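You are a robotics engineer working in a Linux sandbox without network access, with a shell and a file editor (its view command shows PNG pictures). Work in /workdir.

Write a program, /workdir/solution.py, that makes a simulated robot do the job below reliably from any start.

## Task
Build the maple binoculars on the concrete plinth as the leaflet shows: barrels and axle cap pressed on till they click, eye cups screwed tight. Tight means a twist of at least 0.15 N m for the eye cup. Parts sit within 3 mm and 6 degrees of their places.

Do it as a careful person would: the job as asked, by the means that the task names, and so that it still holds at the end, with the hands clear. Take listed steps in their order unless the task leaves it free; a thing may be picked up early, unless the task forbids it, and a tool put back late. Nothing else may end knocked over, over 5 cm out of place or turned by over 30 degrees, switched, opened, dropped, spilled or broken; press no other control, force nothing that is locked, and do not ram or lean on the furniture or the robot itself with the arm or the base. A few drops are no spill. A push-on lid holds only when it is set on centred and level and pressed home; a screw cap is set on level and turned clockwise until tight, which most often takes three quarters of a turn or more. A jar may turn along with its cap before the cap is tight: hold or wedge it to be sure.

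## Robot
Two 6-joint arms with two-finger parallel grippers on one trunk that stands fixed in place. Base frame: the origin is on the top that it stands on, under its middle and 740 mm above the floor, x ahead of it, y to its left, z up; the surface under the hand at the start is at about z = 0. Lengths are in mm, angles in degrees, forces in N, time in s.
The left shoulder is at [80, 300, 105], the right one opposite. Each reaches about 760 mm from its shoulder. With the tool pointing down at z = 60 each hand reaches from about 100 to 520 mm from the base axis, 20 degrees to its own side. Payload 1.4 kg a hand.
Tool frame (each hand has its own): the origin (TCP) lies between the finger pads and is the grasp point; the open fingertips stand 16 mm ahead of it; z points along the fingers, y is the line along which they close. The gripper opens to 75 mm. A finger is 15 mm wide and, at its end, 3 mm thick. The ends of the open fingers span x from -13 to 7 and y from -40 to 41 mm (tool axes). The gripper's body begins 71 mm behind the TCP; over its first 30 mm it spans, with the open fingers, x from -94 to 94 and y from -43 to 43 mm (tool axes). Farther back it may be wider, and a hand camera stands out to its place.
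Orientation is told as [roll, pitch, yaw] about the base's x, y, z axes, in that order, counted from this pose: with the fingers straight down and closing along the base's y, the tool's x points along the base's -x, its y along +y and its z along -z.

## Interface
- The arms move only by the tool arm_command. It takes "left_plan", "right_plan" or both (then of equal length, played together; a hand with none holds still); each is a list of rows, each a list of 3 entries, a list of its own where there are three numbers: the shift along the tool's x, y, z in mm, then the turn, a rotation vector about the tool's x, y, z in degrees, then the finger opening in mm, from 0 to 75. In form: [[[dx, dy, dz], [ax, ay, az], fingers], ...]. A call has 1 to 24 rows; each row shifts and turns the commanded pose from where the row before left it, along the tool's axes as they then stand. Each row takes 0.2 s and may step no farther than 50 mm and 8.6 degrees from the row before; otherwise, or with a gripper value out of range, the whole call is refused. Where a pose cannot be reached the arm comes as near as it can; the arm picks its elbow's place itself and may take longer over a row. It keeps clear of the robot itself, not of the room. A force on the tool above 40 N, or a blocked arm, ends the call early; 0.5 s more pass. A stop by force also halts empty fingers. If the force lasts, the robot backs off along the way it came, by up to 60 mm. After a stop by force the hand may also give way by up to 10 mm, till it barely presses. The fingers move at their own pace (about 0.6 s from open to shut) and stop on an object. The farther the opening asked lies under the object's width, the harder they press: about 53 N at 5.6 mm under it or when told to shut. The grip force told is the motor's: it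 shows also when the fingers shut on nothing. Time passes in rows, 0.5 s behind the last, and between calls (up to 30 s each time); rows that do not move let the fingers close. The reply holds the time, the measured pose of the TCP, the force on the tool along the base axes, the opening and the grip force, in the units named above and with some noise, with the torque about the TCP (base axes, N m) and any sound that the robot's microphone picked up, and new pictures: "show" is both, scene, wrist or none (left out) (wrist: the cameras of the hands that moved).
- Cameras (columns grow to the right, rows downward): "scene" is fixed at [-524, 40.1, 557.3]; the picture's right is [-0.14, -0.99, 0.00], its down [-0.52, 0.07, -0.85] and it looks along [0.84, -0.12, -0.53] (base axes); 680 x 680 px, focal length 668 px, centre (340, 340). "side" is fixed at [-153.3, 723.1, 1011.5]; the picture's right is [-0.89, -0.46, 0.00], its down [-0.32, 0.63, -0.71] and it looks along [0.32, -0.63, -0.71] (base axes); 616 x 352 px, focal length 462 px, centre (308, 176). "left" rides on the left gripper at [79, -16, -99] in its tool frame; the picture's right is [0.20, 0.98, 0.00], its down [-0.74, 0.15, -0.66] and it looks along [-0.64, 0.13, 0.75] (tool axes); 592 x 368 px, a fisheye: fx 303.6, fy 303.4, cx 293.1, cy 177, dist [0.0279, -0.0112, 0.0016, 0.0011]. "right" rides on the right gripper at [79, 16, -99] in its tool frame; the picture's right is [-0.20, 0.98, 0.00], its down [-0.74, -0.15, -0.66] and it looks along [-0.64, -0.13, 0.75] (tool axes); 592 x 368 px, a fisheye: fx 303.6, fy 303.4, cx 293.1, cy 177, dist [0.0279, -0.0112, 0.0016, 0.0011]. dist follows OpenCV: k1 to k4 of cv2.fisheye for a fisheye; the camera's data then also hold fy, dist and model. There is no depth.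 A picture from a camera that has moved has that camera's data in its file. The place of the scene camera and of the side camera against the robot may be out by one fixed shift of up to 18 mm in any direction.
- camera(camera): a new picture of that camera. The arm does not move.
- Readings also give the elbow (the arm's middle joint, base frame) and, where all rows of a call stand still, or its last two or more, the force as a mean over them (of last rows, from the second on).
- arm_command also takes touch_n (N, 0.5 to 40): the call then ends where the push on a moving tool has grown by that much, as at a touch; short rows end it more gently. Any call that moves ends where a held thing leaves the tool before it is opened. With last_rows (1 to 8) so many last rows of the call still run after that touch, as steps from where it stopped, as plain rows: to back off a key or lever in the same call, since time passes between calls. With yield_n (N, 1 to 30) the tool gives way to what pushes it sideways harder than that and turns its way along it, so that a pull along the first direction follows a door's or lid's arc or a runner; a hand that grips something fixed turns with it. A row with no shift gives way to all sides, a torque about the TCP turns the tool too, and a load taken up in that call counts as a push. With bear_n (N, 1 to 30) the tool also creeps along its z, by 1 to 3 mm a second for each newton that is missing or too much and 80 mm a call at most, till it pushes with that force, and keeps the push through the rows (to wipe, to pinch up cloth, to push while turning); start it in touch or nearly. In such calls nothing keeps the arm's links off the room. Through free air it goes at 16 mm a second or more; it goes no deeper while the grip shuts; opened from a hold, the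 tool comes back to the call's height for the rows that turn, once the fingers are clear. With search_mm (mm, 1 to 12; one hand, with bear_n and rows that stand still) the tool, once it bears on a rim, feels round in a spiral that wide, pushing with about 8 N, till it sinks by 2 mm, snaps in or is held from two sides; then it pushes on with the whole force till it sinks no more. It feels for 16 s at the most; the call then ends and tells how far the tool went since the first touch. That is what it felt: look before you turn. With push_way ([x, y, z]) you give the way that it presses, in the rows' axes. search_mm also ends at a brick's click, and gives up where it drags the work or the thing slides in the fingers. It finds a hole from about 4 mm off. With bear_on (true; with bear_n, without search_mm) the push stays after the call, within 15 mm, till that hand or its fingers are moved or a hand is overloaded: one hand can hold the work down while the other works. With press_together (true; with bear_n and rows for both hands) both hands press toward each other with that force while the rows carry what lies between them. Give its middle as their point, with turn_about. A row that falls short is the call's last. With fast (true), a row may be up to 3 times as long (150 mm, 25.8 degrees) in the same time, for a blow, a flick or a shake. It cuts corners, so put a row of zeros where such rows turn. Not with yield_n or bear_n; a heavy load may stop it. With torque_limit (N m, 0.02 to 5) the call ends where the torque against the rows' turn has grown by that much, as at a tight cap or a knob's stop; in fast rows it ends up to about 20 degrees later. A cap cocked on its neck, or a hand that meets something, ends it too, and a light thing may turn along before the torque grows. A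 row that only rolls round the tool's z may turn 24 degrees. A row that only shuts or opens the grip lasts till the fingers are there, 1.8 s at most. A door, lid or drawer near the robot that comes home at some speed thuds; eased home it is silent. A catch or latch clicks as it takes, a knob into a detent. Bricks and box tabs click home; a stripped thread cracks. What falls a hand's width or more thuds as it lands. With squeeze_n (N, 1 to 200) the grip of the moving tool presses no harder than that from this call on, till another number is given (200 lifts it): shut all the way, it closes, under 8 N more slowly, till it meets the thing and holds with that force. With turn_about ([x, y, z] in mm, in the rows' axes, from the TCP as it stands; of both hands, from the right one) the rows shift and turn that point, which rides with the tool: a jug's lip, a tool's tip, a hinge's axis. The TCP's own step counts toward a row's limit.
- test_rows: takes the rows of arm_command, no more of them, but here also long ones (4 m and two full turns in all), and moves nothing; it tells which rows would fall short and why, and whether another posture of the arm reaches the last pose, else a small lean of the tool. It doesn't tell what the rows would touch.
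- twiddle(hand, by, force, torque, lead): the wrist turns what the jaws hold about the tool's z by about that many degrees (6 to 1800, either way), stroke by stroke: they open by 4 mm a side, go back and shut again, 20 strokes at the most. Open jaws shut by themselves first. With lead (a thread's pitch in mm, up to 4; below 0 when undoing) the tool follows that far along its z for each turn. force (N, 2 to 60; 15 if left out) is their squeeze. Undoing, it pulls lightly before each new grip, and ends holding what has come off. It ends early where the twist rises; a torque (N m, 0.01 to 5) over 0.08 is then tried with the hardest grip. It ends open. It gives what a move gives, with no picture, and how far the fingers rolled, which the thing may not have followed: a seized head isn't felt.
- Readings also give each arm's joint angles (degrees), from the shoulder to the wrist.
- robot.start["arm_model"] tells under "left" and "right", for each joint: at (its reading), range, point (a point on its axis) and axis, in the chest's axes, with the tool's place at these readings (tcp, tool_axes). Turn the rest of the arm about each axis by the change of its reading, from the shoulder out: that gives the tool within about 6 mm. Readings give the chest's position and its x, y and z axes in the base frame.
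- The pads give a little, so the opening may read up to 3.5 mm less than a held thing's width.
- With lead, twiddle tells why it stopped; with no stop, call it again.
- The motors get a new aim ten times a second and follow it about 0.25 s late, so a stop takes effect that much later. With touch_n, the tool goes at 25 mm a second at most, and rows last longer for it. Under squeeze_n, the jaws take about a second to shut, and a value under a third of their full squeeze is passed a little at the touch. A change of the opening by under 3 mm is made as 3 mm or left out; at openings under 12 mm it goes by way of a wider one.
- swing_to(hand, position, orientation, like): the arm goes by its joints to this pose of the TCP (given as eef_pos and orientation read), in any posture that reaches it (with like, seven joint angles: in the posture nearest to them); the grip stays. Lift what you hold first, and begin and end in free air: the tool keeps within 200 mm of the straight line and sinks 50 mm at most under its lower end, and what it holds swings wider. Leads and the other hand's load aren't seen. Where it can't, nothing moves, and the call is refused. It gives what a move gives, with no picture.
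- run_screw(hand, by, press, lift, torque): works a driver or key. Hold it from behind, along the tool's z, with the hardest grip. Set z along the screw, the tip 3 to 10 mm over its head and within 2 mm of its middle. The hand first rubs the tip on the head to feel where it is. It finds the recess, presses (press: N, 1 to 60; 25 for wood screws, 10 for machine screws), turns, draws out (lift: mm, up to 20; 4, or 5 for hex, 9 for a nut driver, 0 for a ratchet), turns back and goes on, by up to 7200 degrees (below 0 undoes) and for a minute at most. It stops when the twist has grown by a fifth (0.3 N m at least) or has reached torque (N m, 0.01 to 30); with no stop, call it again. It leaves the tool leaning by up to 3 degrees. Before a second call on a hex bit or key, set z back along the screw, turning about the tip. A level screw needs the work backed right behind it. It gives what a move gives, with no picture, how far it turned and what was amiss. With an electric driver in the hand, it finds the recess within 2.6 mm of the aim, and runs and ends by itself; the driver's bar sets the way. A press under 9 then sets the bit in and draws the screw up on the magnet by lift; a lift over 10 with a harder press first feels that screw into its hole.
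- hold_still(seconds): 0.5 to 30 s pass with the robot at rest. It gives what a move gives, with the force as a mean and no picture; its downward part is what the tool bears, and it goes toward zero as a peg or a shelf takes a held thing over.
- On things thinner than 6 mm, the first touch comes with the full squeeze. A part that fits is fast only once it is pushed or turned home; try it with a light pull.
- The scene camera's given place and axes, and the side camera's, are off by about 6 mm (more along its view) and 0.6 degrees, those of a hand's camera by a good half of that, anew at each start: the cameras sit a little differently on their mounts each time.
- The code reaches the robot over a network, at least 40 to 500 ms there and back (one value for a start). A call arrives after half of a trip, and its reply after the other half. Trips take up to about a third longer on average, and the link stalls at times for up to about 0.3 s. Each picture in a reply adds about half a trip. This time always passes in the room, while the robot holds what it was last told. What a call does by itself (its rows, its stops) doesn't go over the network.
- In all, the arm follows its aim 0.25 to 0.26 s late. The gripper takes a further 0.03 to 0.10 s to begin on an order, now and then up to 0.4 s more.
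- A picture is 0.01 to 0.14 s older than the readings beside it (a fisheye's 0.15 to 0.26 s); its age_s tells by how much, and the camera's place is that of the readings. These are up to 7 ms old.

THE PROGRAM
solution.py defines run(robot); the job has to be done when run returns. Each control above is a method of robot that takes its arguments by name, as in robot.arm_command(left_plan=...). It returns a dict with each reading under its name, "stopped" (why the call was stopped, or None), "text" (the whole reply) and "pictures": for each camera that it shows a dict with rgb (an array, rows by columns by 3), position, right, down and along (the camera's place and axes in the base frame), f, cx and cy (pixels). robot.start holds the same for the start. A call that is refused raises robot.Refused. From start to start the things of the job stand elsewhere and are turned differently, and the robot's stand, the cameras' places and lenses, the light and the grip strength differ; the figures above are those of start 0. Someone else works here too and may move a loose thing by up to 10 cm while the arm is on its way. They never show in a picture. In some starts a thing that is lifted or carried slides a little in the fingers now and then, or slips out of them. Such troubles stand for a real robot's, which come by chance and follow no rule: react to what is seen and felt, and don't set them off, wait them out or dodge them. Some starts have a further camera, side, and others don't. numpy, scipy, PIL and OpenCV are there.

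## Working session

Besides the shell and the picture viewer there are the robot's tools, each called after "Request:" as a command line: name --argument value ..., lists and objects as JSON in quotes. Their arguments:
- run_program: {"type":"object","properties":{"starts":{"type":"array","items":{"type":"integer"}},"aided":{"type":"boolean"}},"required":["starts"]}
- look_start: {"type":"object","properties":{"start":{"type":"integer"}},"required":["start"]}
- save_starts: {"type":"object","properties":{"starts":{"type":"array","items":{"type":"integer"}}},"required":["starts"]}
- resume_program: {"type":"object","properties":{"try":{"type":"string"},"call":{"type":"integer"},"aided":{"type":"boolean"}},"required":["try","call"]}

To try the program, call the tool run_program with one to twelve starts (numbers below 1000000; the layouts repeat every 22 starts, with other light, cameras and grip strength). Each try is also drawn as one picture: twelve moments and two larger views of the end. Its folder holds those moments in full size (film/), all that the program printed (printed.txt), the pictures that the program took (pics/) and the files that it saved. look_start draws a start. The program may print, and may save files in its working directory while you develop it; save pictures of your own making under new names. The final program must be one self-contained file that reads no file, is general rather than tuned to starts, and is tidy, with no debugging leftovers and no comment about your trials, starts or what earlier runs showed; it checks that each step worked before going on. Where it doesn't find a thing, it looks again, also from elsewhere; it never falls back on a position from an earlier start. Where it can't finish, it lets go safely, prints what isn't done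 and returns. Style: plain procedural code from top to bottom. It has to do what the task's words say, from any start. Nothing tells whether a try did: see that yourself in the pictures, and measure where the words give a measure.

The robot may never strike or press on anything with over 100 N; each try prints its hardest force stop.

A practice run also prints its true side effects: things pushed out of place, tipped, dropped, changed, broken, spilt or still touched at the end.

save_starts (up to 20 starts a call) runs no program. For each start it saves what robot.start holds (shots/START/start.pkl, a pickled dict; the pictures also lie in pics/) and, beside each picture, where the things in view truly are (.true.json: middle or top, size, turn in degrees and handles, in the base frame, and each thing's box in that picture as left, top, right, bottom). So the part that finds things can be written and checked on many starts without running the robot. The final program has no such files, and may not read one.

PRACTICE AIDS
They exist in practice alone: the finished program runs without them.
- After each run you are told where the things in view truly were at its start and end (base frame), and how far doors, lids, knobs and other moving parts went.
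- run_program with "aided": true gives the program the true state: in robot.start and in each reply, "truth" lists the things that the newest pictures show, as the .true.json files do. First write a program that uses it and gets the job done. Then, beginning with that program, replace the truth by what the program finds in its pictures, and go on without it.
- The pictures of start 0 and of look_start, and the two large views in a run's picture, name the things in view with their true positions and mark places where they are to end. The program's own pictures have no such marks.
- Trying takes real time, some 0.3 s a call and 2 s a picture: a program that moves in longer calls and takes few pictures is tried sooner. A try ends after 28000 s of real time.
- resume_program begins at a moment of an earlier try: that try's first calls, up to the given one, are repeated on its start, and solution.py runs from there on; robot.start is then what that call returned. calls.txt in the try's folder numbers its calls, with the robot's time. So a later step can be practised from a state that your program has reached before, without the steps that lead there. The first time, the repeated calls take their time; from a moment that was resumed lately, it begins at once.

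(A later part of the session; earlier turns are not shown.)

```bash
cd /workdir; ls; wc -l src/*; cat src/9_run*
```

```text
build.py
dev
kin0.py
mp.py
pics
runs
shots
solution.py
src
start0
t.py
tl.py
v
   241 src/1_base.py
   154 src/2_arm.py
   437 src/3_see.py
   166 src/4_find.py
   336 src/5_move.py
   260 src/6_survey.py
   275 src/7_hand.py
   544 src/8_build.py
   146 src/9_run.py
  2559 total


# ---------------------------------------------------------------- the job

MOST_PARTS = 20


def begin(robot):
    start = robot.start
    vars(job).clear()
    vars(job).update(robot=robot, arms={}, parts=[], leaflet=[], planned=[], dropped=set(), table_colour={}, working=None,
                     walls=np.array([[1.0, 0, -2000]]), surveyed=False, steps=[], tried=[],
                     last_grip=np.eye(4), last_place=None, missed=[],
                     heard="", mishaps=(Trouble, robot.Refused, ValueError, IndexError, TypeError),
                     doubt=np.zeros((2 * ERRORS + 6 * MOST_PARTS,) * 2), random=np.random.default_rng(0))
    job.fixtures = [fixture(POST, shift()), fixture(POLE, shift(z=55) @ turn(1, -19))]
    for i, (name, y) in enumerate((("right", -300), ("left", 300))):
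        model = start["arm_model"][name]
        left, _, right = np.linalg.svd(np.array(model["tool_axes"]).T)
        tool = shift(*model["tcp"]) @ shift(z=105.1)
        tool[:3, :3] = left @ right
        camera = inv(tool) @ picture_pose(start["pictures"][name])
        arm = Record(name=name, base=shift(60, y), mount=camera, balls=hand_balls(camera[:3, 3]),
                     slot=slice(ERRORS * i, ERRORS * (i + 1)), error=ERROR_MEAN.copy(), lead=LEAD_MEAN.copy(),
                     lead_doubt=np.diag(LEAD_SPREAD.ravel() ** 2), kick=np.array([KICK, KICK]),
                     aim=None, rows=0, read=np.zeros(6), told=np.zeros(6), opening=75.0)
        set_doubt(arm.slot, ERROR_SPREAD)
        job.arms[name] = arm
        job.fixtures.append(fixture(ARM_BASE, arm.base))
    take_readings(start)
    for arm in job.arms.values():
        arm.view = new_view(start["pictures"][arm.name], arm.name)


def loose(step):
    return [part for part in named(step.name) if not part.built]


def over_seat(step, point):
    return point is not None and norm(point[:2] - seat(step)[0][:2, 3]) < 20


def prepare(step):
    """Stands a step's part up or moves it, before the work is tall. Tells whether there is no more to do for now."""
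    parts = [part for part in loose(step) if all(part is not other.meant for other in job.steps[:step.number])]
    grip = cheapest(grip_for(step, part, part.pose) for part in parts)
    step.meant = grip and grip.part
    return bool(grip) or not parts or not move_nearer(step, parts[-1])


def carry_out(step):
    """Does the next thing towards a step. Tells whether the step is done."""
    if not step.part:
        parts = [part for part in loose(step) if over_seat(step, part.pose[:3, 3])] or loose(step)
        if not parts:
            job.missed = []
            raise Trouble(f"the {step.name} is not to be found")
        grip = cheapest(grip_for(step, part, part.pose) for part in parts)
        if not grip:
            if not any(move_nearer(step, part) for part in parts):
                raise Trouble(f"the {step.name} cannot be got at")
            return False
        move = grip.cost > 10 and best_move(step, grip.part)
        if move and move.onward_cost < grip.cost - 3:
            pick(move)
            put_down(move.arm)
            return False
        pick(grip)
        put_on(grip.arm, step)
    if step.name in THREAD:
        screw_tight(step)
    step.done = True
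    return True


def free_hand():
    """Takes the working hand clear and puts down what it holds."""
    arm = job.working
    if arm:
        leave(arm)
        if held_by(arm):
            check_hold(arm)
            set_aside(arm)


def find_lost():
    """Looks for a part that has got away: on its guides if it was lost over them, and on the table."""
    step = next(step for step in job.steps if not step.part)
    if step.name in lacking() and over_seat(step, job.last_place):
        part = add_part(step.name, resting(step))
        reset_doubt(part, SETTLING)
        if find_on_guides(job.working, step, part) < 0.65:
            forget(part)
        elif step.name not in PRESSED:
            count_as_built(step, part)
    search([], job.last_place)
    job.missed = lacking()


def persist(action, step):
    """Repeats an action till it is done, and sets things straight after each trouble."""
    troubles, upset = 0, False
    for _ in range(30):
        try:
            if upset:
                free_hand()
            upset = False
            if lacking() and lacking() != job.missed:
                find_lost()
            if action(step):
                return
        except job.mishaps as trouble:
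            print(f"Trying again: {trouble}.")
            job.tried.append(job.last_grip)
            troubles, upset = troubles + 1, True
            if troubles == 12:
                break
    raise Trouble("too many tries have failed")


def finish():
    """Puts down what is held, takes the hands clear, and tells how far the job has got."""
    for _ in range(3):
        try:
            free_hand()
            for arm in job.arms.values():
                park(arm)
            break
        except job.mishaps as trouble:
            print(f"The hands are not clear yet: {trouble}.")
    undone = [step.name for step in job.steps if not step.done] if job.steps else ["all steps"]
    print("Not done: " + ", ".join(undone) + "." if undone else "The binoculars are built.")


def run(robot):
    begin(robot)
    try:
        survey()
        job.steps = leaflet_steps(named("plinth")[0])
        for step in job.steps:
            persist(prepare, step)
        for step in job.steps:
            persist(carry_out, step)
    except job.mishaps as trouble:
        print(f"Stopping: {trouble}.")
    finish()
```

```bash
cd /workdir; cat src/8_build*
```

```text
# ---------------------------------------------------------------- the leaflet

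def leaflet_steps(plinth):
    """The steps in their order. Sides count from the plinth's label: -1 is left, 1 is right.

    A part goes over or into its guides (a step, and x and z of the guide's top) till it lies on its bed.
    """
    steps = []

    def step(name, guides, bed, level, side=0):
        steps.append(Record(name=name, guides=guides, bed=bed, level=level, side=side, number=len(steps),
                            meant=None, part=None, done=False))
        return steps[-1]

    base, sides = Record(part=plinth), (-1, 1)
    hoods = {side: step("lens hood", [(base, side * BARREL_X, 32)], base, 22) for side in sides}
    for side in sides:
        step("lens", [(hoods[side], 0, 33)], hoods[side], 25.7)
    pegs = {side: (step("barrel", [(hoods[side], 0, 33)], hoods[side], 25.7), 0, 75) for side in sides}
    bridge = step("bridge", [pegs[-1], pegs[1]], pegs[-1][0], 52)
    pins = {side: (step("prism housing", [pegs[side]], bridge, 10, side), 20, 78) for side in sides}
    yoke = step("yoke", [pins[-1], pins[1]], pins[-1][0], 32)
    focus = step("focus ring", [(bridge, 0, 74)], yoke, 11)
    dioptre = step("dioptre ring", [pins[1]], yoke, 11)
    step("axle cap", [(bridge, 0, 74)], focus, 13)
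    left = step("long eyepiece", [pins[-1]], yoke, 11)
    right = step("short eyepiece", [pins[1]], dioptre, 12)
    step("eye cup", [pins[-1]], left, 26)
    step("eye cup", [pins[1]], right, 14)
    return steps


def standing(step):
    return step.part.pose if step.part else seat(step)[0]


def seat(step):
    """Where a step's part belongs, as the parts under it now stand, and how far above that it meets its guides."""
    tops = np.array([apply(standing(guide), np.array([x, 0, z])) for guide, x, z in step.guides])
    bed = standing(step.bed)
    facing = heading(tops[1] - tops[0]) if len(tops) > 1 else heading(bed[:, 0]) + 180 * (step.side > 0)
    level = (bed @ [*apply(inv(bed), tops.mean(0))[:2], step.level, 1])[2]
    return shift(*tops.mean(0)[:2], level) @ turn(2, facing), tops[:, 2].max() - level


def spins(form, spacing=360):
    """The turns about its own axis that leave a part looking alike."""
    return turn(2, np.arange(0, 360, form.period or spacing))


DROP = {"lens": 3}  # let go this far above the seat, as the fingers cannot follow
THREAD = {"eye cup": 3.7}  # rests this far above the seat till it is screwed down
PRESSED = ("barrel", "axle cap")
HOVER = 4.5
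CHAMFERS = 1.2  # how far a part goes down over its guides' top before it has to fit
SWAY = [0.3, 0.3, 0.02, 0.05, 0.05, 0.1]  # how a guide may move from one picture to the next
PLAY = 0.8  # between a part and its guide
ENTERED = 1.8  # a part that has gone this far below the top of its guides is on them


def grip_for(step, part, pose):
    """The best way to take a part from this pose straight to its seat, once the steps before are done; or None."""
    if lies(pose):
        return None
    before = [other for other in job.steps[:step.number] if not other.part]
    gone = [other for other in job.parts if not other.built and other.name in {s.name for s in before} - {step.name}]
    job.planned = [fixture(SHAPES[other.name], seat(other)[0]) for other in before]
    place, depth = seat(step)
    goals = shift(z=DROP.get(part.name, 0)) @ place @ spins(part.form, 20)
    ways = holds(part, pose, gone)
    for way in ways:
        way.cost += np.maximum(way.tilts - 30, 0) / 3  # the flatter the hand, the less its camera tells of rims
    grip = best_grip(part, ways, goals, depth + 3, gone)
    job.planned = []
    return grip


# ---------------------------------------------------------------- moving a part to where it can be taken

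def spots(part, arms):
    """Free places on the table for a part, the handiest for these arms first."""
    room = free_room(part) - part.form.size * 0.75
    radii = [norm(CELLS - arm.base[:3, 3], axis=1) for arm in job.arms.values()]
    mover = np.min([norm(CELLS - arm.base[:3, 3], axis=1) for arm in arms], 0)
    plinth = named("plinth")[0]
    builder = radii[np.argmin([norm(plinth.pose[:3, 3] - arm.base[:3, 3]) for arm in job.arms.values()])]
    cost = 150 / np.clip(room, 1, 60) + ((mover - 340) / 150) ** 2 + ((builder - 320) / 150) ** 2
    cost += 3 * np.exp(-distance_to(plinth.form.layers, apply(inv(plinth.pose), CELLS)) / 60)
    cost[(room < 15) | (CELLS[:, 0] < 20)] = np.inf
    while np.isfinite(cost.min()):
        spot = CELLS[cost.argmin()]
        cost[norm(CELLS - spot, axis=1) < 35] = np.inf
        yield spot


def set_downs(part, spot, leaning):
    """The poses in which a part may be let go to stand on a spot. One that was lying may be left leaning."""
    if leaning:
        return np.array([touch_down(part, shift(*spot) @ turn(2, yaw) @ turn(1, lean))
                         for yaw in ALL_ROUND[::2] for lean in (0, 14, 28)])
    return shift(*spot) @ turn(2, job.random.uniform(0, 360, 1) if part.form.period else ALL_ROUND)


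def best_move(step, part):
    """The grip that moves a part, standing it up if it lies, to where it is easily taken to its seat; or None."""
    def standing_on(spot):
        grip = best_grip(part, ways, set_downs(part, spot, lies(part.pose)), 10)
        return grip, grip and grip_for(step, part, grip.goal if part.form.period else shift(*spot))

    def lying_on(spot):
        grip = best_grip(part, ways, lying_pose(part.form, *spot[:2], job.random.uniform(0, 360))[None], 10)
        return grip, grip and best_grip(part, holds(part, grip.goal), set_downs(part, spot, True), 10)

    ways, options = holds(part, part.pose), []
    if not ways:
        return None
    for attempt in (standing_on, lying_on) if lies(part.pose) else (standing_on,):
        for spot in itertools.islice(spots(part, [way.arm for way in ways]), 24):
            grip, onward = attempt(spot)
            if onward:
                grip.cost, grip.onward_cost = grip.cost + onward.cost, onward.cost
                options.append(grip)
            if len(options) == 4:
                break
        if options:
            break
    return cheapest(options)


def tracks(part, middle):
    """Shifts along the table that take a part into easier reach or freer room, each with its gain, the best first."""
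    shifts = np.vstack([turn(2, ALL_ROUND)[:, :3, 0] * length for length in (35, 65)])
    places = middle + np.linspace(0, 1, 5)[:, None, None] * shifts
    cells = np.round((places - CELLS[0]) / CELL).astype(int)
    room = free_room(part).reshape(MAP_SHAPE)[cells[..., 0], cells[..., 1]] - 0.75 * part.form.size
    radius = np.min([norm(places - arm.base[:3, 3], axis=-1) for arm in job.arms.values()], 0)
    cost = np.maximum(np.abs(radius - 380) - 120, 0) / 2 - np.minimum(room, 40) / 4
    gains = cost[0] - cost[-1] - np.maximum(np.minimum(room[0], 5) - room.min(0), 0)
    return [(gains[i], shifts[i]) for i in np.argsort(-gains) if gains[i] > 4]


# How far behind a part's edge and how far below its top the fingertips may go to push it, and the cost of that.
HOOKS = np.array([(7, -1, 10), (11, 1, 6), (16, 3, 2), (16, 7, 0)])


def hook_behind(arm, part, edge, track):
    """The easiest pose of the shut fingers behind a point of a part's upper edge, to draw it along a track."""
    hooks, tilts, rolls = grid(range(len(HOOKS)), (0, 20, 35, 48, 54, 58, 61), (-105, -90, 0, 90, 105)).T
    behind, below, cost = HOOKS[hooks.astype(int)].T
    tools = pointing(heading(edge - arm.base[:3, 3]), tilts) @ turn(2, rolls)
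    behind = behind + 6 * np.abs(tools[:, :3, 0] @ unit(track))
    tools[:, :3, 3] = edge - np.outer(behind, unit(track)) - np.outer(below, UP)
    tools = tools @ shift(z=-6) @ inv(PINCH)
    apart = distance_to(part.form.layers, apply(inv(part.pose) @ tools, arm.balls[:, :3])) - arm.balls[:, 3]
    cost = np.where(apart.min(1) > 0, cost + 27 + tilts / 15 + wariness(tools), np.inf)
    for share in (0, 0.5, 1):
        fine = np.isfinite(cost)
        cost[fine] += hand_cost(arm, shift(*share * track) @ tools[fine], 0, ignore=[part]) / 2
    return Record(part=part, arm=arm, tool=inv(part.pose) @ tools[cost.argmin()], track=track, cost=cost.min())


def best_push(part):
    """The best way to push a part to where it is easier to grip; or None."""
    body = apply(part.pose, np.vstack(part.form.body))
    middle = np.r_[body[:, :2].mean(0), min(body[:, 2].max(), 50)]
    sides, options = ConvexHull(body[:, :2]).equations, []
    for gain, track in tracks(part, middle):
        if options and cheapest(options).cost < 30 - gain:
            break
        way = unit(track)
        facing = np.maximum(-sides[:, :2] @ way[:2], 0.01)
        for aside in (0, -0.3, 0.3) if part.form.period else (0,):
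            point = middle + aside * part.form.size * np.cross(UP, way)
            depths = -(sides[:, :2] @ point[:2] + sides[:, 2]) / facing
            for arm in job.arms.values() if depths.min() > 0 and facing[depths.argmin()] > 0.75 else []:
                push = hook_behind(arm, part, point - depths.min() * way, track)
                push.cost += 10 * abs(aside) + 20 * (1 - facing[depths.argmin()]) - gain
                options += [push] if np.isfinite(push.cost) else []
    return cheapest(options)


def push_along(push):
    """Hooks the shut fingers behind a part and draws it along the table. It has to be looked for afterwards."""
    arm, part = push.arm, push.part
    job.tried.append(part.pose @ push.tool)

    def over(height):
        return shift(z=height) @ part.pose @ push.tool @ PINCH

    take_over(arm)
    arm.opening = 0.0
    travel(arm, way_to(arm, over(8))[0])
    sight(arm, part)
    free_move(arm, way_to(arm, over(8)))
    sight(arm, part)
    drive(arm, straight(arm, over(8)))
    settle(arm, PINCH, over(8), weighing(np.eye(4), [2, 2, 3, 3, 3, 4]), 3)
    down = straight(arm, over(0), 2)
    path = np.vstack([down, down[-1:], down[-1:], glide(arm, down[-1], PINCH, shift(*push.track + 12 * unit(push.track)) @ over(0), 4)])
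    forces = np.clip(np.arange(len(path)) - len(down) + 1, 0, 2)
    command(arm, [aim + strain_for(arm, joints, force) for aim, joints, force in zip(leading(arm, path)[0], path, forces)])
    lose(part, part.pose[:3, 3] + push.track)
    leave(arm)


CRAMPED = 26  # a way to carry or push a part that costs more than this is likely to fail


def easing(step, part, ignore=None):
    """The best way to carry a part to a better place, else to push it, were a neighbour not there; or None."""
    parts = job.parts
    job.parts = [other for other in parts if other is not ignore]
    try:
        move = best_move(step, part)
        return move if move and move.cost < CRAMPED else cheapest([move, best_push(part)])
    finally:
        job.parts = parts


def move_nearer(step, part):
    """Moves a part that cannot be taken straight to its seat, or first a part that is in its way. Tells whether it could."""
    move = easing(step, part)
    for other in sorted(job.parts, key=lambda other: norm((other.pose - part.pose)[:3, 3]))[1:4]:
        later = [later for later in job.steps if later.name == other.name and not later.part]
        if later and not other.built and (not move or move.part is part and move.cost > CRAMPED):
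            freed = easing(step, part, other)
            if freed and (not move or freed.cost < move.cost - 8):
                move = best_move(later[0], other) or move
    if move and "track" in vars(move):
        push_along(move)
    elif move:
        pick(move)
        put_down(move.arm)
    return bool(move)


def set_aside(arm):
    """Puts the held part back on the table: standing on a handy spot, else where it was taken, else lying."""
    part = held_by(arm)
    way = Record(arm=arm, tools=inv(in_hand(part))[None], cost=np.zeros(1), width=part.width)
    places = list(itertools.islice(spots(part, [arm]), 24))
    choices = [shift(*spot) @ turn(2, ALL_ROUND) for spot in places]
    if norm(touch_down(part, part.taken_from) - part.taken_from) < 5:
        choices.append(part.taken_from[None])
    for spot in places if part.form.lying else []:
        choices.append(np.vstack([lying_pose(part.form, *spot[:2], yaw) @ spins(part.form, 30) for yaw in ALL_ROUND[::2]]))
    for poses in choices:
        grip = best_grip(part, [way], poses, 10)
        if grip:
            part.planned = grip.goal @ grip.tool
            return put_down(arm)
    raise Trouble(f"there is no place to put the {part.name} down")


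# ---------------------------------------------------------------- putting a part on

def best_spin(arm, step):
    """How to turn the held part about its axis so that the hand has the most room at the seat."""
    part = held_by(arm)
    (place, depth), options = seat(step), spins(part.form, 10)
    tools = shift(z=DROP.get(part.name, 0)) @ place @ options @ inv(in_hand(part))
    cost = hand_cost(arm, tools, part.width + 10, depth + 3)
    planned = np.array([norm(rotvec(tool @ inv(part.planned))) for tool in tools])
    return options[np.argmin(np.minimum(cost, 50) + planned / 30)]


def off_seat(part, step):
    """How a part stands against its seat: x, y and z in the seat's axes, and its turn about the vertical."""
    pose = inv(seat(step)[0]) @ world_pose(part)
    return np.r_[pose[:3, 3], wrap(heading(pose[:, 0]), part.form.period) if part.form.period else 0]


def by_seat(step, spin, offset):
    """The pose that stands against the seat by such an offset."""
    return seat(step)[0] @ shift(*offset[:3]) @ turn(2, offset[3]) @ spin


def level_out(arm, goal):
    """Takes the held part to a pose, minding its slant more than its place."""
    part = held_by(arm)
    free_move(arm, straight(arm, goal))
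    settle(arm, in_hand(part), goal, weighing(np.eye(4), [1.5, 1.5, 2, 0.7, 0.7, 1 if part.form.period else 6]))


def bring_over(arm, step):
    """Carries the held part to just above its guides. Gives its turn about its axis."""
    part, spin = held_by(arm), best_spin(arm, step)

    def over(height):
        return by_seat(step, spin, [0, 0, seat(step)[1] + height, 0])

    travel(arm, way_to(arm, over(HOVER))[0])
    check_hold(arm)
    free_move(arm, way_to(arm, over(HOVER)))
    check_hold(arm)
    level_out(arm, over(HOVER))
    return spin


def shoulder_sweep(arm, point):
    """How the shoulder shifts and turns the hand at this point for each mm that it raises it."""
    sweep = jacobian(chain(true_base(arm), posture(arm)), point)[:, 1]
    return sweep / sweep[2]


def dip(arm, distance):
    """Lowers the held part by the shoulder alone, which stirs no other joint."""
    start = posture(arm)
    rate = jacobian(chain(true_base(arm), start), world_pose(held_by(arm))[:3, 3])[2, 1]
    drive(arm, np.linspace(start, start - np.eye(6)[1] * distance / rate, 4)[1:])


def line_up(arm, step, spin, offset):
    """Holds the part so that a dip takes it through this offset. Gives the offset that it will truly pass."""
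    part, allowed = held_by(arm), slant(world_pose(held_by(arm))) + 2.5
    tolerances = [0.25, 0.25, 1.5, 3, 3, {0: 8, 180: 0.3, 360: 0.8}[part.form.period]]
    for attempt in range(9):
        for guide, _, _ in step.guides:
            add_doubt(guide.part, SWAY)
        check_hold(arm)
        entry = by_seat(step, spin, offset)
        sweep = shoulder_sweep(arm, entry[:3, 3])
        weights = weighing(np.eye(4), tolerances) @ (np.eye(6) - np.outer(sweep * [1, 1, 0, 1, 1, 1], np.eye(6)[2]))
        goal = nudge(entry, sweep * (HOVER + CHAMFERS))
        miss = gap(world_pose(part), goal)
        if norm(weights @ miss) < 1.2 + 0.1 * attempt or attempt > 1 and norm(miss[:2]) > 5:
            break
        if slant(world_pose(part)) > allowed:
            level_out(arm, shift(z=3) @ goal)
            allowed = slant(world_pose(part)) + 2.5
        else:
            settle(arm, in_hand(part), goal, weights * 0.8, 2)
    now = off_seat(part, step)
    return now - (now[2] - offset[2]) * np.r_[sweep[:3] @ seat(step)[0][:3, :3], 0]


def strain_for(arm, joints, force):
    """How far the commands have to lead the joints for the hand to bear down with this force."""
    poses = chain(true_base(arm), joints)
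    return -force * jacobian(poses, (poses[6] @ lead_point(arm))[:3, 3])[2] / DEG / 1000 / STIFFNESS


def press(arm, forces):
    """Presses the held part straight down with each force in turn, unless it slides off. Tells whether it has clicked."""
    joints, start, job.heard = posture(arm), world_pose(held_by(arm)), ""
    rest = rest_aim(arm, joints) + friction(arm, joints) * (JOINTS == 1)
    for low, high in zip((0,) + forces, forces):
        command(arm, [rest + strain_for(arm, joints, force) for force in np.linspace(low, high, 5)[1:]])
        if job.heard or arm.aim is None or norm(gap(start, world_pose(held_by(arm)))[:2]) > 4:
            break
    relax(arm)
    return "snap" in job.heard or "click" in job.heard


def slide_home(arm, step, spin, offset):
    """Lowers the part down its guides, and jiggles it where it stops short. Tells whether it is on them at all."""
    part, goal = held_by(arm), DROP.get(step.name, 0) + THREAD.get(step.name, 0)
    mouth = seat(step)[1] - ENTERED
    for attempt in range(8):
        jiggle = job.random.normal(size=4) * [1, 1, 0, 2] * (attempt > 1)
        depth = max(goal - 2, off_seat(part, step)[2] - (40 if attempt == 0 else 8))
        drive(arm, straight(arm, by_seat(step, spin, np.r_[offset[:2], depth, offset[3]] + jiggle), 3))
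        if off_seat(part, step)[2] < min(goal + 1.3 + 0.4 * attempt, mouth):
            return True
    if off_seat(part, step)[2] < mouth - 2:
        raise Trouble(f"the {part.name} sticks on its way down")
    return False


def engage(arm, step, spin):
    """Tries the held part on its guides till it slides down them, or clicks home.

    A picture leaves the part's place in doubt, most of all along the line of sight. That doubt is kept as a cloud
    of possible errors, which each blocked try thins out by where and how high it was blocked.
    """
    part = held_by(arm)
    place, depth = seat(step)
    sight_line = unit(place[:3, 3] + depth * UP - (tool_pose(arm) @ mount(arm))[:3, 3]) @ place[:3, :3]
    errors = job.random.normal(size=(2000, 4)) * [0.35, 0.35, 0.7, 0.3]
    errors[::3] *= [3.5, 3.5, 1.5, 2.5]
    errors += np.outer(job.random.standard_t(4, 2000), np.r_[sight_line, 0])
    belief = np.ones(len(errors))
    span = part.form.layers[0].x1 * (len(step.guides) > 1)

    def fits(offsets):
        miss = offsets[..., None, :] + errors
        return 1 / (1 + (np.hypot(miss[..., 0], np.abs(miss[..., 1]) + span * DEG * np.abs(miss[..., 3])) / PLAY) ** 6)

    def height():
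        return off_seat(part, step)[2] - depth

    for _ in range(12):
        options = -errors[job.random.choice(len(errors), 150, p=belief / belief.sum())] * [1, 1, 0, span > 0]
        wanted = options[np.argmax(fits(options) @ belief)] + [0, 0, depth - CHAMFERS, 0]
        offset = line_up(arm, step, spin, wanted)
        if step.name in PRESSED and norm((offset - wanted)[:2]) > 1.5:
            continue
        dip(arm, max(height(), 0) + 5)
        blocked_at = height()
        if step.name in PRESSED:
            if press(arm, (10, 17, 23, 29, 35)):
                return
        else:
            if height() > -3:
                press(arm, (4,))
            if min(blocked_at, height()) < -ENTERED and slide_home(arm, step, spin, wanted):
                return
        belief *= (1.04 - fits(offset)) * (0.1 + np.exp(-0.5 * (blocked_at + errors[:, 2]) ** 2))
        dip(arm, min(height(), 0) - HOVER - 1.5)
    raise Trouble(f"the {part.name} does not go on")


SETTLING = [0.7, 0.7, 1, 0.7, 0.7, 1.5]  # how a part may come to rest on its guides


def resting(step):
    return shift(z=THREAD.get(step.name, 0)) @ seat(step)[0]


def find_on_guides(arm, step, part):
    """Looks at what height a part has come to rest on its guides. Gives the share of its edges that are seen."""
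    part.built = True
    view = look(arm)
    part.built = False
    if part.number in view.seen and view.seen[part.number].share > 0.7:
        return view.seen[part.number].share

    def fit_at(height):
        part.pose = shift(z=height) @ resting(step)
        reset_doubt(part, np.multiply(SETTLING, 1.5))
        return try_part(view, part) or Record(share=0)

    fit = fit_at(max(np.arange(0, seat(step)[1] + 3, 3), key=lambda height: fit_at(height).share - 0.2 * (height > 0)))
    if fit.share > 0.5:
        use_fit(view, part, fit)
    return fit.share


def count_as_built(step, part):
    if off_seat(part, step)[2] > THREAD.get(step.name, 0) + 3 or slant(part.pose) > 5:
        raise Trouble(f"the {part.name} has stuck above its seat")
    part.built, step.part = True, part


def put_on(arm, step):
    part = held_by(arm)
    engage(arm, step, bring_over(arm, step))
    let_go(arm, resting(step), SETTLING)
    leave(arm)
    find_on_guides(arm, step, part)
    count_as_built(step, part)


# ---------------------------------------------------------------- screwing

STROKE_STEP = 5  # degrees for a row
TIGHT = 0.5  # N m as read, of which up to 0.2 is the joints' friction


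def turning_poses(part, yaws, tilt):
    """Tool poses round an upright part's axis."""
    return shift(*part.pose[:3, 3]) @ site_tools(SITES[part.name][0], np.asarray(yaws), tilt)


def best_stroke(part):
    """The arm, tilt and yaws, in clockwise order, of the longest easy turn about a part's axis."""
    yaws, options = np.arange(540, -180, -STROKE_STEP), []
    for arm, tilt in itertools.product(job.arms.values(), range(10, 40, 5)):
        cost = hand_cost(arm, turning_poses(part, yaws[:len(yaws) // 2], tilt), SITES[part.name][0].width + 12, ignore=[part])
        for count in (7, 11, 15, 19):
            worst = np.lib.stride_tricks.sliding_window_view(np.tile(cost, 2), count).max(1)
            first = worst.argmin()
            options.append(Record(arm=arm, tilt=tilt, yaws=yaws[first:first + count],
                                  cost=worst[first] + 100 / count + tilt / 5 + (arm is not job.working)))
    if not np.isfinite(cheapest(options).cost):
        raise Trouble(f"there is no room to turn the {part.name}")
    return cheapest(options)


def turn_through(arm, path):
    """Turns the gripped part, bearing down lightly, and row by row once it resists. Tells whether it is tight."""
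    aims = [aim + strain_for(arm, joints, 4) for aim, joints in zip(leading(arm, path)[0], path)]
    command(arm, aims, torque_limit=0.15)
    twists = [0, 0]
    for aim in aims[norm(path - posture(arm), axis=1).argmin() + 1:] if arm.aim is None else []:
        twists.append(command(arm, [aim, aim])[arm.name + "_wrist_torque"][2])
        if arm.aim is None:
            set_fingers(arm, 45)
            raise Trouble(f"the {arm.name} arm was stopped as it turned")
        if twists[-1] > TIGHT or min(twists[-3:]) > 0.7 * TIGHT:
            return True
    return False


def untwist(arm, part):
    """Turns a tight part back a little. That takes no torque: what it sits on returns to the middle of its play."""
    axis = shift(*part.pose[:3, 3])
    drive(arm, straight(arm, axis @ turn(2, 5) @ inv(axis) @ tool_pose(arm) @ PINCH))


def screw_tight(step):
    """Turns a step's part clockwise, stroke by stroke, till it is tight on its seat."""
    part = step.part
    stroke = best_stroke(part)
    arm, width = stroke.arm, SITES[part.name][0].width

    def postures():
        return solve(true_base(arm), turning_poses(part, stroke.yaws, stroke.tilt))

    def start():
        return turning_poses(part, stroke.yaws[0], stroke.tilt) @ PINCH

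    take_over(arm)
    arm.opening = width + 12
    travel(arm, way_to(arm, start(), [part])[0])
    look(arm)
    free_move(arm, way_to(arm, start(), [part]))
    view = look(arm)
    if part.number not in view.seen and colour_share(view, part, seen_pose(view, part), part.form.colour) < 0.3:
        step.part = None
        lose(part, part.pose[:3, 3])
        raise Trouble(f"the {part.name} has fallen off")
    free_move(arm, straight(arm, start()))
    for _ in range(60):
        add_doubt(part, [0.3, 0.3, 0.4, 0.1, 0.1, 0])
        look(arm)
        settle(arm, PINCH, start(), weighing(turn(2, stroke.yaws[0]), [1, 0.7, 1.2, 1.5, 1.5, 4]))
        set_fingers(arm, 0)
        gripped = width - 6 < arm.width < width + 2
        tight = gripped and turn_through(arm, postures()[1:])
        if tight:
            untwist(arm, part)
        set_fingers(arm, width + 12)
        if not gripped:
            raise Trouble(f"the grip on the {part.name} has failed")
        if tight:
            break
        free_move(arm, postures()[norm(postures() - posture(arm), axis=1).argmin()::-1])
    leave(arm)
    look(arm)
    if not tight or off_seat(part, step)[2] > 2:
        raise Trouble(f"the {part.name} is not tight on its seat")
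```

```bash
cd /workdir; cat src/1_base* src/4_find*
```

```text
"""Builds the maple binoculars on the concrete plinth, as the leaflet shows.

The hand cameras find the parts by colour and outline. Every picture is matched
against edge models of the parts, and one Kalman filter keeps both the parts'
poses and the errors of the arms' readings. Each part is then gripped, measured
in the hand, lined up over its place, put on, and checked.

Lengths are in mm, angles in degrees, forces in N. A pose is a 4 x 4 matrix.
"""
import itertools
from types import SimpleNamespace as Record

import cv2
import numpy as np
from numpy.linalg import inv, norm
from scipy.linalg import block_diag
from scipy.spatial import ConvexHull

DEG = np.pi / 180
UP = np.array([0.0, 0.0, 1.0])
job = Record()  # all that is known about the robot and the table; filled by begin()


class Trouble(Exception):
    """A step has not worked."""


# ---------------------------------------------------------------- poses

def rotation(vector):
    return cv2.Rodrigues(np.array(vector, float) * DEG)[0]


def rotvec(matrix):
    return cv2.Rodrigues(np.ascontiguousarray(matrix[:3, :3]))[0].ravel() / DEG


def shift(x=0.0, y=0.0, z=0.0):
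    pose = np.eye(4)
    pose[:3, 3] = x, y, z
    return pose


def turn(axis, angle):
    """The pose, or array of poses, turned about axis 0, 1 or 2."""
    angle = np.asarray(angle, float) * DEG
    i, j = (axis + 1) % 3, (axis + 2) % 3
    pose = np.zeros(angle.shape + (4, 4))
    pose[..., axis, axis] = pose[..., 3, 3] = 1
    pose[..., i, i] = pose[..., j, j] = np.cos(angle)
    pose[..., j, i] = np.sin(angle)
    pose[..., i, j] = -np.sin(angle)
    return pose


def apply(pose, points):
    return points @ np.swapaxes(pose[..., :3, :3], -1, -2) + (
        pose[:3, 3] if pose.ndim == 2 else pose[..., None, :3, 3])


def nudge(pose, step):
    """The pose shifted by step[:3] and turned about its own origin by step[3:]."""
    moved = pose.copy()
    moved[:3, 3] += step[:3]
    moved[:3, :3] = rotation(step[3:]) @ pose[:3, :3]
    return moved


def gap(start, end):
    """The step that nudges start into end."""
    return np.r_[end[:3, 3] - start[:3, 3], rotvec(end[:3, :3] @ start[:3, :3].T)]


def lever(offset):
    """Maps a step of a body to the step of its point at this offset."""
    matrix = np.eye(6)
    matrix[:3, 3:] = np.cross(np.eye(3), offset).T * DEG
    return matrix


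def unit(vectors):
    return vectors / (norm(vectors, axis=-1, keepdims=True) + 1e-12)


def wrap(angle, period=360):
    return (angle + period / 2) % period - period / 2


def heading(vector):
    return np.arctan2(vector[1], vector[0]) / DEG


def slant(pose):
    """The angle between the pose's z and the vertical."""
    return np.arccos(np.clip(pose[2, 2], -1, 1)) / DEG


def grid(*axes):
    return np.stack(np.meshgrid(*axes, indexing="ij"), -1).reshape(-1, len(axes)).astype(float)


# ---------------------------------------------------------------- the shapes of the parts

AROUND = turn(2, np.arange(1, 360, 2))[:, :2, 0]
CHAMFER = 0.4


def solid(z0, z1, r0, r1=None, x=(0, 0), y=0, narrow=0.0, holes=(), chamfers=(CHAMFER, CHAMFER)):
    """A layer of a part: all within a radius of a flat core, less round holes (x, radius).

    The radius goes from r0 at the bottom to r1 at the top, and loses narrow per mm of x.
    The outer edges at the bottom and at the top lose the chamfers.
    """
    return Record(z0=z0, z1=z1, r0=r0, r1=r0 if r1 is None else r1, x0=x[0], x1=x[1], y=y,
                  narrow=narrow, holes=holes, chamfers=chamfers)


def side_distance(layer, points):
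    x, y, z = points[..., 0], np.abs(points[..., 1]), points[..., 2]
    core = np.minimum(np.maximum(x - 1.08 * layer.narrow * y, layer.x0), layer.x1)
    radius = layer.r0 - layer.narrow * (core - layer.x0)
    if layer.r1 != layer.r0:
        radius = radius + np.interp(z, [layer.z0, layer.z1], [0, layer.r1 - layer.r0])
    return np.hypot(x - core, np.maximum(y - layer.y, 0)) - radius


def distance_to(layers, points):
    """The signed distance of points from a shape whose holes are filled."""
    nearest = np.full(points.shape[:-1], np.inf)
    for layer in layers:
        side = side_distance(layer, points)
        level = np.maximum(layer.z0 - points[..., 2], points[..., 2] - layer.z1)
        both = np.hypot(np.maximum(side, 0), np.maximum(level, 0))
        nearest = np.minimum(nearest, both + np.minimum(np.maximum(side, level), 0))
    return nearest


def filled(layers, points):
    result = np.zeros(len(points), bool)
    for layer in layers:
        inside = (side_distance(layer, points) < 0) & (points[:, 2] > layer.z0) & (points[:, 2] < layer.z1)
        for x, radius in layer.holes:
            inside &= np.hypot(points[:, 0] - x, points[:, 1]) > radius
        result |= inside
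    return result


def outline(layer, radius):
    """The points of a layer's outline that face the directions AROUND."""
    x = np.where(AROUND[:, 0] > layer.narrow, layer.x1, layer.x0)
    core = np.c_[x, np.sign(AROUND[:, 1]) * layer.y]
    return core + AROUND * (radius - layer.narrow * (x - layer.x0))[:, None]


def spread(loop, z, spacing):
    """Evenly spaced points on a closed line at height z, with their tangents."""
    loop = np.vstack([loop, loop[:1]])
    length = np.r_[0, np.cumsum(norm(np.diff(loop, axis=0), axis=1))]
    count = int(np.clip(length[-1] / spacing, 12, 110))
    at = (np.arange(count) + 0.5) * length[-1] / count
    before, after = (np.c_[np.interp(at + d, length, loop[:, 0]), np.interp(at + d, length, loop[:, 1]),
                           np.full(count, z)] for d in (-0.3, 0.3))
    return (before + after) / 2, unit(after - before) * length[-1] / count


def rims(layers):
    """Points on a shape's edges, tangents as long as their spacing, and for outer corners the faces' normals and chamfer."""
    found = []
    for layer in layers:
        for z, radius, outer in zip((layer.z0, layer.z1), (layer.r0, layer.r1), layer.chamfers):
            for loop, chamfer in [(outline(layer, radius), outer)] + [(AROUND * r + [x, 0], CHAMFER) for x, r in layer.holes]:
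                on, along = spread(loop, z, 2.5)
                faces = np.stack([np.cross(unit(along), UP), np.tile(UP, (len(on), 1))], 1)
                signs = grid((-1, 1), (-1, 1))
                inside = np.array([filled(layers, on - (sign * [0.5, 0.1]) @ faces) for sign in signs]).T
                faces *= (inside @ signs * (inside.sum(1, keepdims=True) == 1))[..., None]
                edge = inside.sum(1) % 2 == 1
                found.append((on[edge], along[edge], faces[edge], np.full((edge.sum(), 1), chamfer)))
    return [np.concatenate(column) for column in zip(*found)]


def packing(layers):
    """Balls that cover a shape's surface, as rows of x, y, z and radius."""
    rows = []
    for layer in layers:
        radius = max(layer.r0, layer.r1)
        spans = ((layer.x0 - radius, layer.x1 + radius), (-layer.y - radius, layer.y + radius), (layer.z0, layer.z1))
        rows.append(grid(*[np.linspace(a + 3, b - 3, int((b - a) / 9) + 2) if b - a > 9 else [(a + b) / 2]
                           for a, b in spans]))
    centres = np.vstack(rows)
    centres = centres[np.abs(distance_to(layers, centres) + 4) < 5]
    return np.c_[centres, np.full(len(centres), 5)]


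def shape(colour, layers, period=0, lying=None):
    """A kind of part. It looks alike every period degrees about its z (0: round).

    lying is its slant and the height of its origin when it rests on its side.
    """
    hulls = [np.vstack([np.c_[outline(layer, r)[::6], np.full(30, z)]
                        for z, r in ((layer.z0, layer.r0), (layer.z1, layer.r1))]) for layer in layers]
    skin = np.vstack(hulls)
    middle = (skin.min(0) + skin.max(0)) / 2
    return Record(colour=colour, layers=layers, period=period, lying=lying, height=layers[-1].z1,
                  rims=rims(layers), hulls=hulls, body=[hull for hull, layer in zip(hulls, layers) if layer.r0 + layer.y > 5],
                  balls=packing(layers), skin=skin, middle=middle, size=norm(skin - middle, axis=1).max())


def ring(colour, radius, height):
    return shape(colour, [solid(0, height, radius, holes=[(0, 4.4)], chamfers=(0.4, 0.7))], lying=(90, radius))


BARREL_X, PIN_X = 52, 32  # from the middle of the plinth to a barrel and to an eyepiece pin
SHAPES = {
    "plinth": shape("concrete", [
        solid(0, 22, 4.2, x=(-90.8, 90.8), y=40.8, chamfers=(0.1, 0)),
        solid(22, 32, 4.2, x=(-90.8, 90.8), y=40.8, holes=[(-BARREL_X, 28.5), (BARREL_X, 28.5)])], period=180),
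    "lens hood": shape("walnut", [
        solid(0, 25.7, 27.9, holes=[(0, 18)]), solid(25.7, 32.9, 23.4, holes=[(0, 21.2)], chamfers=(0, 0.2))], lying=(90, 28)),
    "lens": shape("blue", [solid(0, 15, 20.5, chamfers=(1, 1.3))], lying=(90, 20.5)),
    "barrel": shape("maple", [
        solid(0, 15.2, 27.9, 28, holes=[(0, 24.6)], chamfers=(0.2, 0)), solid(15.2, 19.4, 28, 28.1),
        solid(19.4, 52, 28.1, 21.8, chamfers=(0, 0.7)), solid(52, 75, 8, chamfers=(0, 1.3))], lying=(100.6, 31.1)),
    "bridge": shape("walnut", [
        solid(0, 10, 20.7, x=(-BARREL_X, BARREL_X), holes=[(-BARREL_X, 8.6), (BARREL_X, 8.6)], chamfers=(0.4, 0.6)),
        solid(10, 19, 3.9, x=(-30, -30), chamfers=(0, 1.2)), solid(10, 19, 3.9, x=(30, 30), chamfers=(0, 1.2)),
        solid(10, 74, 3.75, chamfers=(0, 1.2))], period=180),
    "prism housing": shape("maple", [
        solid(0, 31.8, 23.8, x=(0, 20), narrow=0.37, chamfers=(0.1, 0.5)),
        solid(31.8, 78, 3.75, x=(20, 20), chamfers=(0, 1.5))], period=360),
    "yoke": shape("walnut", [
        solid(0, 11, 14.8, x=(-PIN_X, PIN_X), holes=[(-PIN_X, 4.6), (0, 4.6), (PIN_X, 4.6)], chamfers=(0.4, 0.6))], period=180),
    "focus ring": ring("walnut", 13.1, 13),
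    "dioptre ring": ring("red", 13.1, 12),
    "axle cap": shape("brass", [solid(0, 10.3, 7.8), solid(10.3, 14.3, 7.8, 4.8)], lying=(90, 8)),
    "long eyepiece": ring("maple", 11.95, 25.9),
    "short eyepiece": ring("maple", 11.95, 13.8),
    "eye cup": shape("black", [
        solid(0, 10, 13.2, holes=[(0, 4.35)]), solid(10, 17.8, 12.8, 15.6, holes=[(0, 9)])], lying=(82, 13)),
}
PAIRED = ("lens hood", "lens", "barrel", "prism housing", "eye cup")


# ---------------------------------------------------------------- finding parts

def named(name):
    return [part for part in job.parts if part.name == name]


def lacking():
    return [name for name in SHAPES if len(named(name)) < (2 if name in PAIRED else 1)]


def add_part(name, pose):
    number = min(set(range(MOST_PARTS)) - {part.number for part in job.parts})
    part = Record(name=name, form=SHAPES[name], pose=pose, number=number, holder=None, built=False,
                  slot=slice(2 * ERRORS + 6 * number, 2 * ERRORS + 6 * number + 6))
    job.parts.append(part)
    level = 0.15 if slant(pose) < 1 else 1.0
    reset_doubt(part, [40, 40, level, level, level, 10])
    return part


def known(part):
    return any(other is part for other in job.parts)


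def forget(part):
    if known(part):
        job.parts[:] = [other for other in job.parts if other is not part]
        set_doubt(part.slot, np.zeros(6))


def lose(part, place):
    """Forgets a part that has got away near a place, and may have fallen over."""
    job.dropped.add(part.name)
    job.last_place = place
    forget(part)


def rests(name):
    """The poses in which a part is looked for, each with the period of its turn about the vertical."""
    form = SHAPES[name]
    found = [(np.eye(4), form.period)]
    if form.lying and (name == "barrel" or name in job.dropped):
        found.append((shift(z=form.lying[1]) @ turn(1, form.lying[0]), 360))
    return found


def guesses(view, blob, name, blind):
    """For each way that a kind of part may rest, the poses that cover a patch of colour best, with their overlaps."""
    form = SHAPES[name]
    rows, columns = np.nonzero(blob)
    centre, to_camera, best = np.array([columns.mean(), rows.mean()]), inv(view.pose), []
    for rest, period in rests(name):
        middle = apply(rest, np.vstack(form.body)).mean(0)
        aim, found = on_level(view, centre, middle[2]), []
        if norm(aim - view.pose[:3, 3]) > 30 * form.size:
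            continue
        for yaw in range(0, max(period, 1), 12):
            pose = shift(*aim[:2]) @ turn(2, yaw) @ shift(*-middle[:2]) @ rest
            mask = silhouette(view, form.body, to_camera @ pose)
            moments = cv2.moments(mask & ~blind, True)
            if not 0.5 < moments["m00"] / len(rows) < 2:
                continue
            pose[:3, 3] += aim - on_level(view, np.array([moments["m10"], moments["m01"]]) / moments["m00"], middle[2])
            mask = silhouette(view, form.body, to_camera @ pose)
            whole, mask = cv2.countNonZero(mask), mask & ~blind
            if cv2.countNonZero(mask) > 0.6 * whole:
                found.append((cv2.countNonZero(mask & blob) / cv2.countNonZero(mask | blob), name, pose))
        best += sorted(found, key=lambda guess: -guess[0])[:3]
    return best


def band_round(mask):
    return cv2.dilate(mask, np.ones((13, 13))) > cv2.dilate(mask, np.ones((7, 7)))


def table_round(view, mask, blind):
    """The share of bare table in a band round a mask."""
    around = band_round(mask) & (blind == 0)
    return np.mean(view.colours[around] == COLOUR_INDEX["table"]) if around.any() else 0


WARM = ("maple", "walnut", "red")


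def warm_colour(view, blob):
    """Tells the warm colours apart by a whole patch, since glare makes single pixels look alike."""
    table = view.tone[band_round(blob) & (view.colours == COLOUR_INDEX["table"])]
    light = np.log(view.tone[blob > 0] / np.median(table, 0))
    red, green = np.percentile([light[:, 0] - light[:, 1], light[:, 1]], 75, axis=1)
    return "red" if red > 0.78 else "walnut" if red - 0.3 * green > 0.43 else "maple"


def identify(view, patch, blind, wanted):
    """The wanted part that a patch of colour plainly shows, with its pose and fit; or None."""
    kinds = [name for name, form in SHAPES.items() if form.colour == patch.colour]
    if patch.area < 60 or not set(kinds) & set(wanted):
        return None
    found = [guess for name in kinds for guess in guesses(view, patch.blob, name, blind) if guess[0] > 0.6]
    if not any(name in wanted for _, name, _ in found):
        return None
    scored = []
    for overlap, name, pose in found:
        part = add_part(name, pose)
        fit = try_part(view, part, farthest=3)
        forget(part)
        if fit and fit.share > 0.55:
            scored.append(Record(score=overlap + fit.share, name=name, pose=pose, fit=fit))
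    best = max(scored, key=lambda entry: entry.score - 0.1 * lies(entry.pose), default=None)
    if not best or best.score < max([1.35] + [entry.score + 0.12 for entry in scored if entry.name != best.name]):
        return None
    on_table = table_round(view, silhouette(view, SHAPES[best.name].body, best.fit.pose), blind) > 0.55
    last = job.surveyed and set(kinds) & set(lacking()) == {best.name}
    plain = patch.whole > 0.93 or len(kinds) == 1 or best.fit.share > 0.8 and (best.fit.length > 150 or last and patch.whole > 0.7)
    return best if on_table and plain and best.name in wanted else None


def patches(view, wanted):
    """The patches of colour that stand alone on the table and may be wanted parts, and where nothing can be told."""
    blind = view.hand.copy()
    for thing in job.parts + job.leaflet:
        if in_picture(view, thing):
            blind |= cv2.dilate(silhouette(view, thing.form.hulls, seen_pose(view, thing)), np.ones((5, 5)))
    beside_blind, found = cv2.dilate(blind, np.ones((3, 3))), []
    for colours in sorted({WARM if SHAPES[name].colour in WARM else (SHAPES[name].colour,) for name in wanted}):
        mask = np.isin(view.colours, [COLOUR_INDEX[colour] for colour in colours]).astype(np.uint8) & ~blind
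        mask = cv2.morphologyEx(mask, cv2.MORPH_OPEN, np.ones((3, 3)))
        for contour in cv2.findContours(mask, cv2.RETR_EXTERNAL, cv2.CHAIN_APPROX_NONE)[0]:
            rim, blob = contour[:, 0], cv2.drawContours(np.zeros_like(blind), [contour], 0, 1, -1)
            if within(view, rim, 1).mean() > 0.6 and table_round(view, blob, blind) > 0.4:
                found.append(Record(area=cv2.countNonZero(blob), blob=blob, pixel=rim.mean(0),
                                    colour=warm_colour(view, blob) if colours is WARM else colours[0],
                                    whole=np.mean(within(view, rim, 1) & (sample(beside_blind, rim) == 0))))
    return sorted(found, key=lambda patch: -patch.area), blind


def reconsider(view, part, share):
    """Forgets a part that fits badly if it is plainly gone, or if its patch plainly shows something else."""
    pose, doubt = seen_pose(view, part), job.doubt.copy()
    near = norm(pose[:3, 3]) < 20 * part.form.size
    gone = job.surveyed and near and part.number not in view.seen and colour_share(view, part, pose, "table") > 0.6
    forget(part)
    if gone:
        return
    mask = silhouette(view, part.form.body, pose)
    found, blind = patches(view, [part.name])
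    patch = next((patch for patch in found if (mask & patch.blob).sum() > 0.2 * patch.area), None)
    guess = patch and identify(view, patch, blind, SHAPES)
    if not guess or guess.fit.share < share + 0.15:
        job.parts.append(part)
        job.doubt = doubt
    elif guess.name in lacking():
        use_fit(view, add_part(guess.name, guess.pose), guess.fit)


def read_view(view):
    """Learns all that a hand's picture shows of the known parts, and adds the lacking ones that it shows."""
    for part, share in absorb(view):
        reconsider(view, part, share)
    if lacking():
        found, blind = patches(view, lacking())
        for patch in found:
            guess = identify(view, patch, blind, lacking())
            if guess:
                use_fit(view, add_part(guess.name, guess.pose), guess.fit)
```

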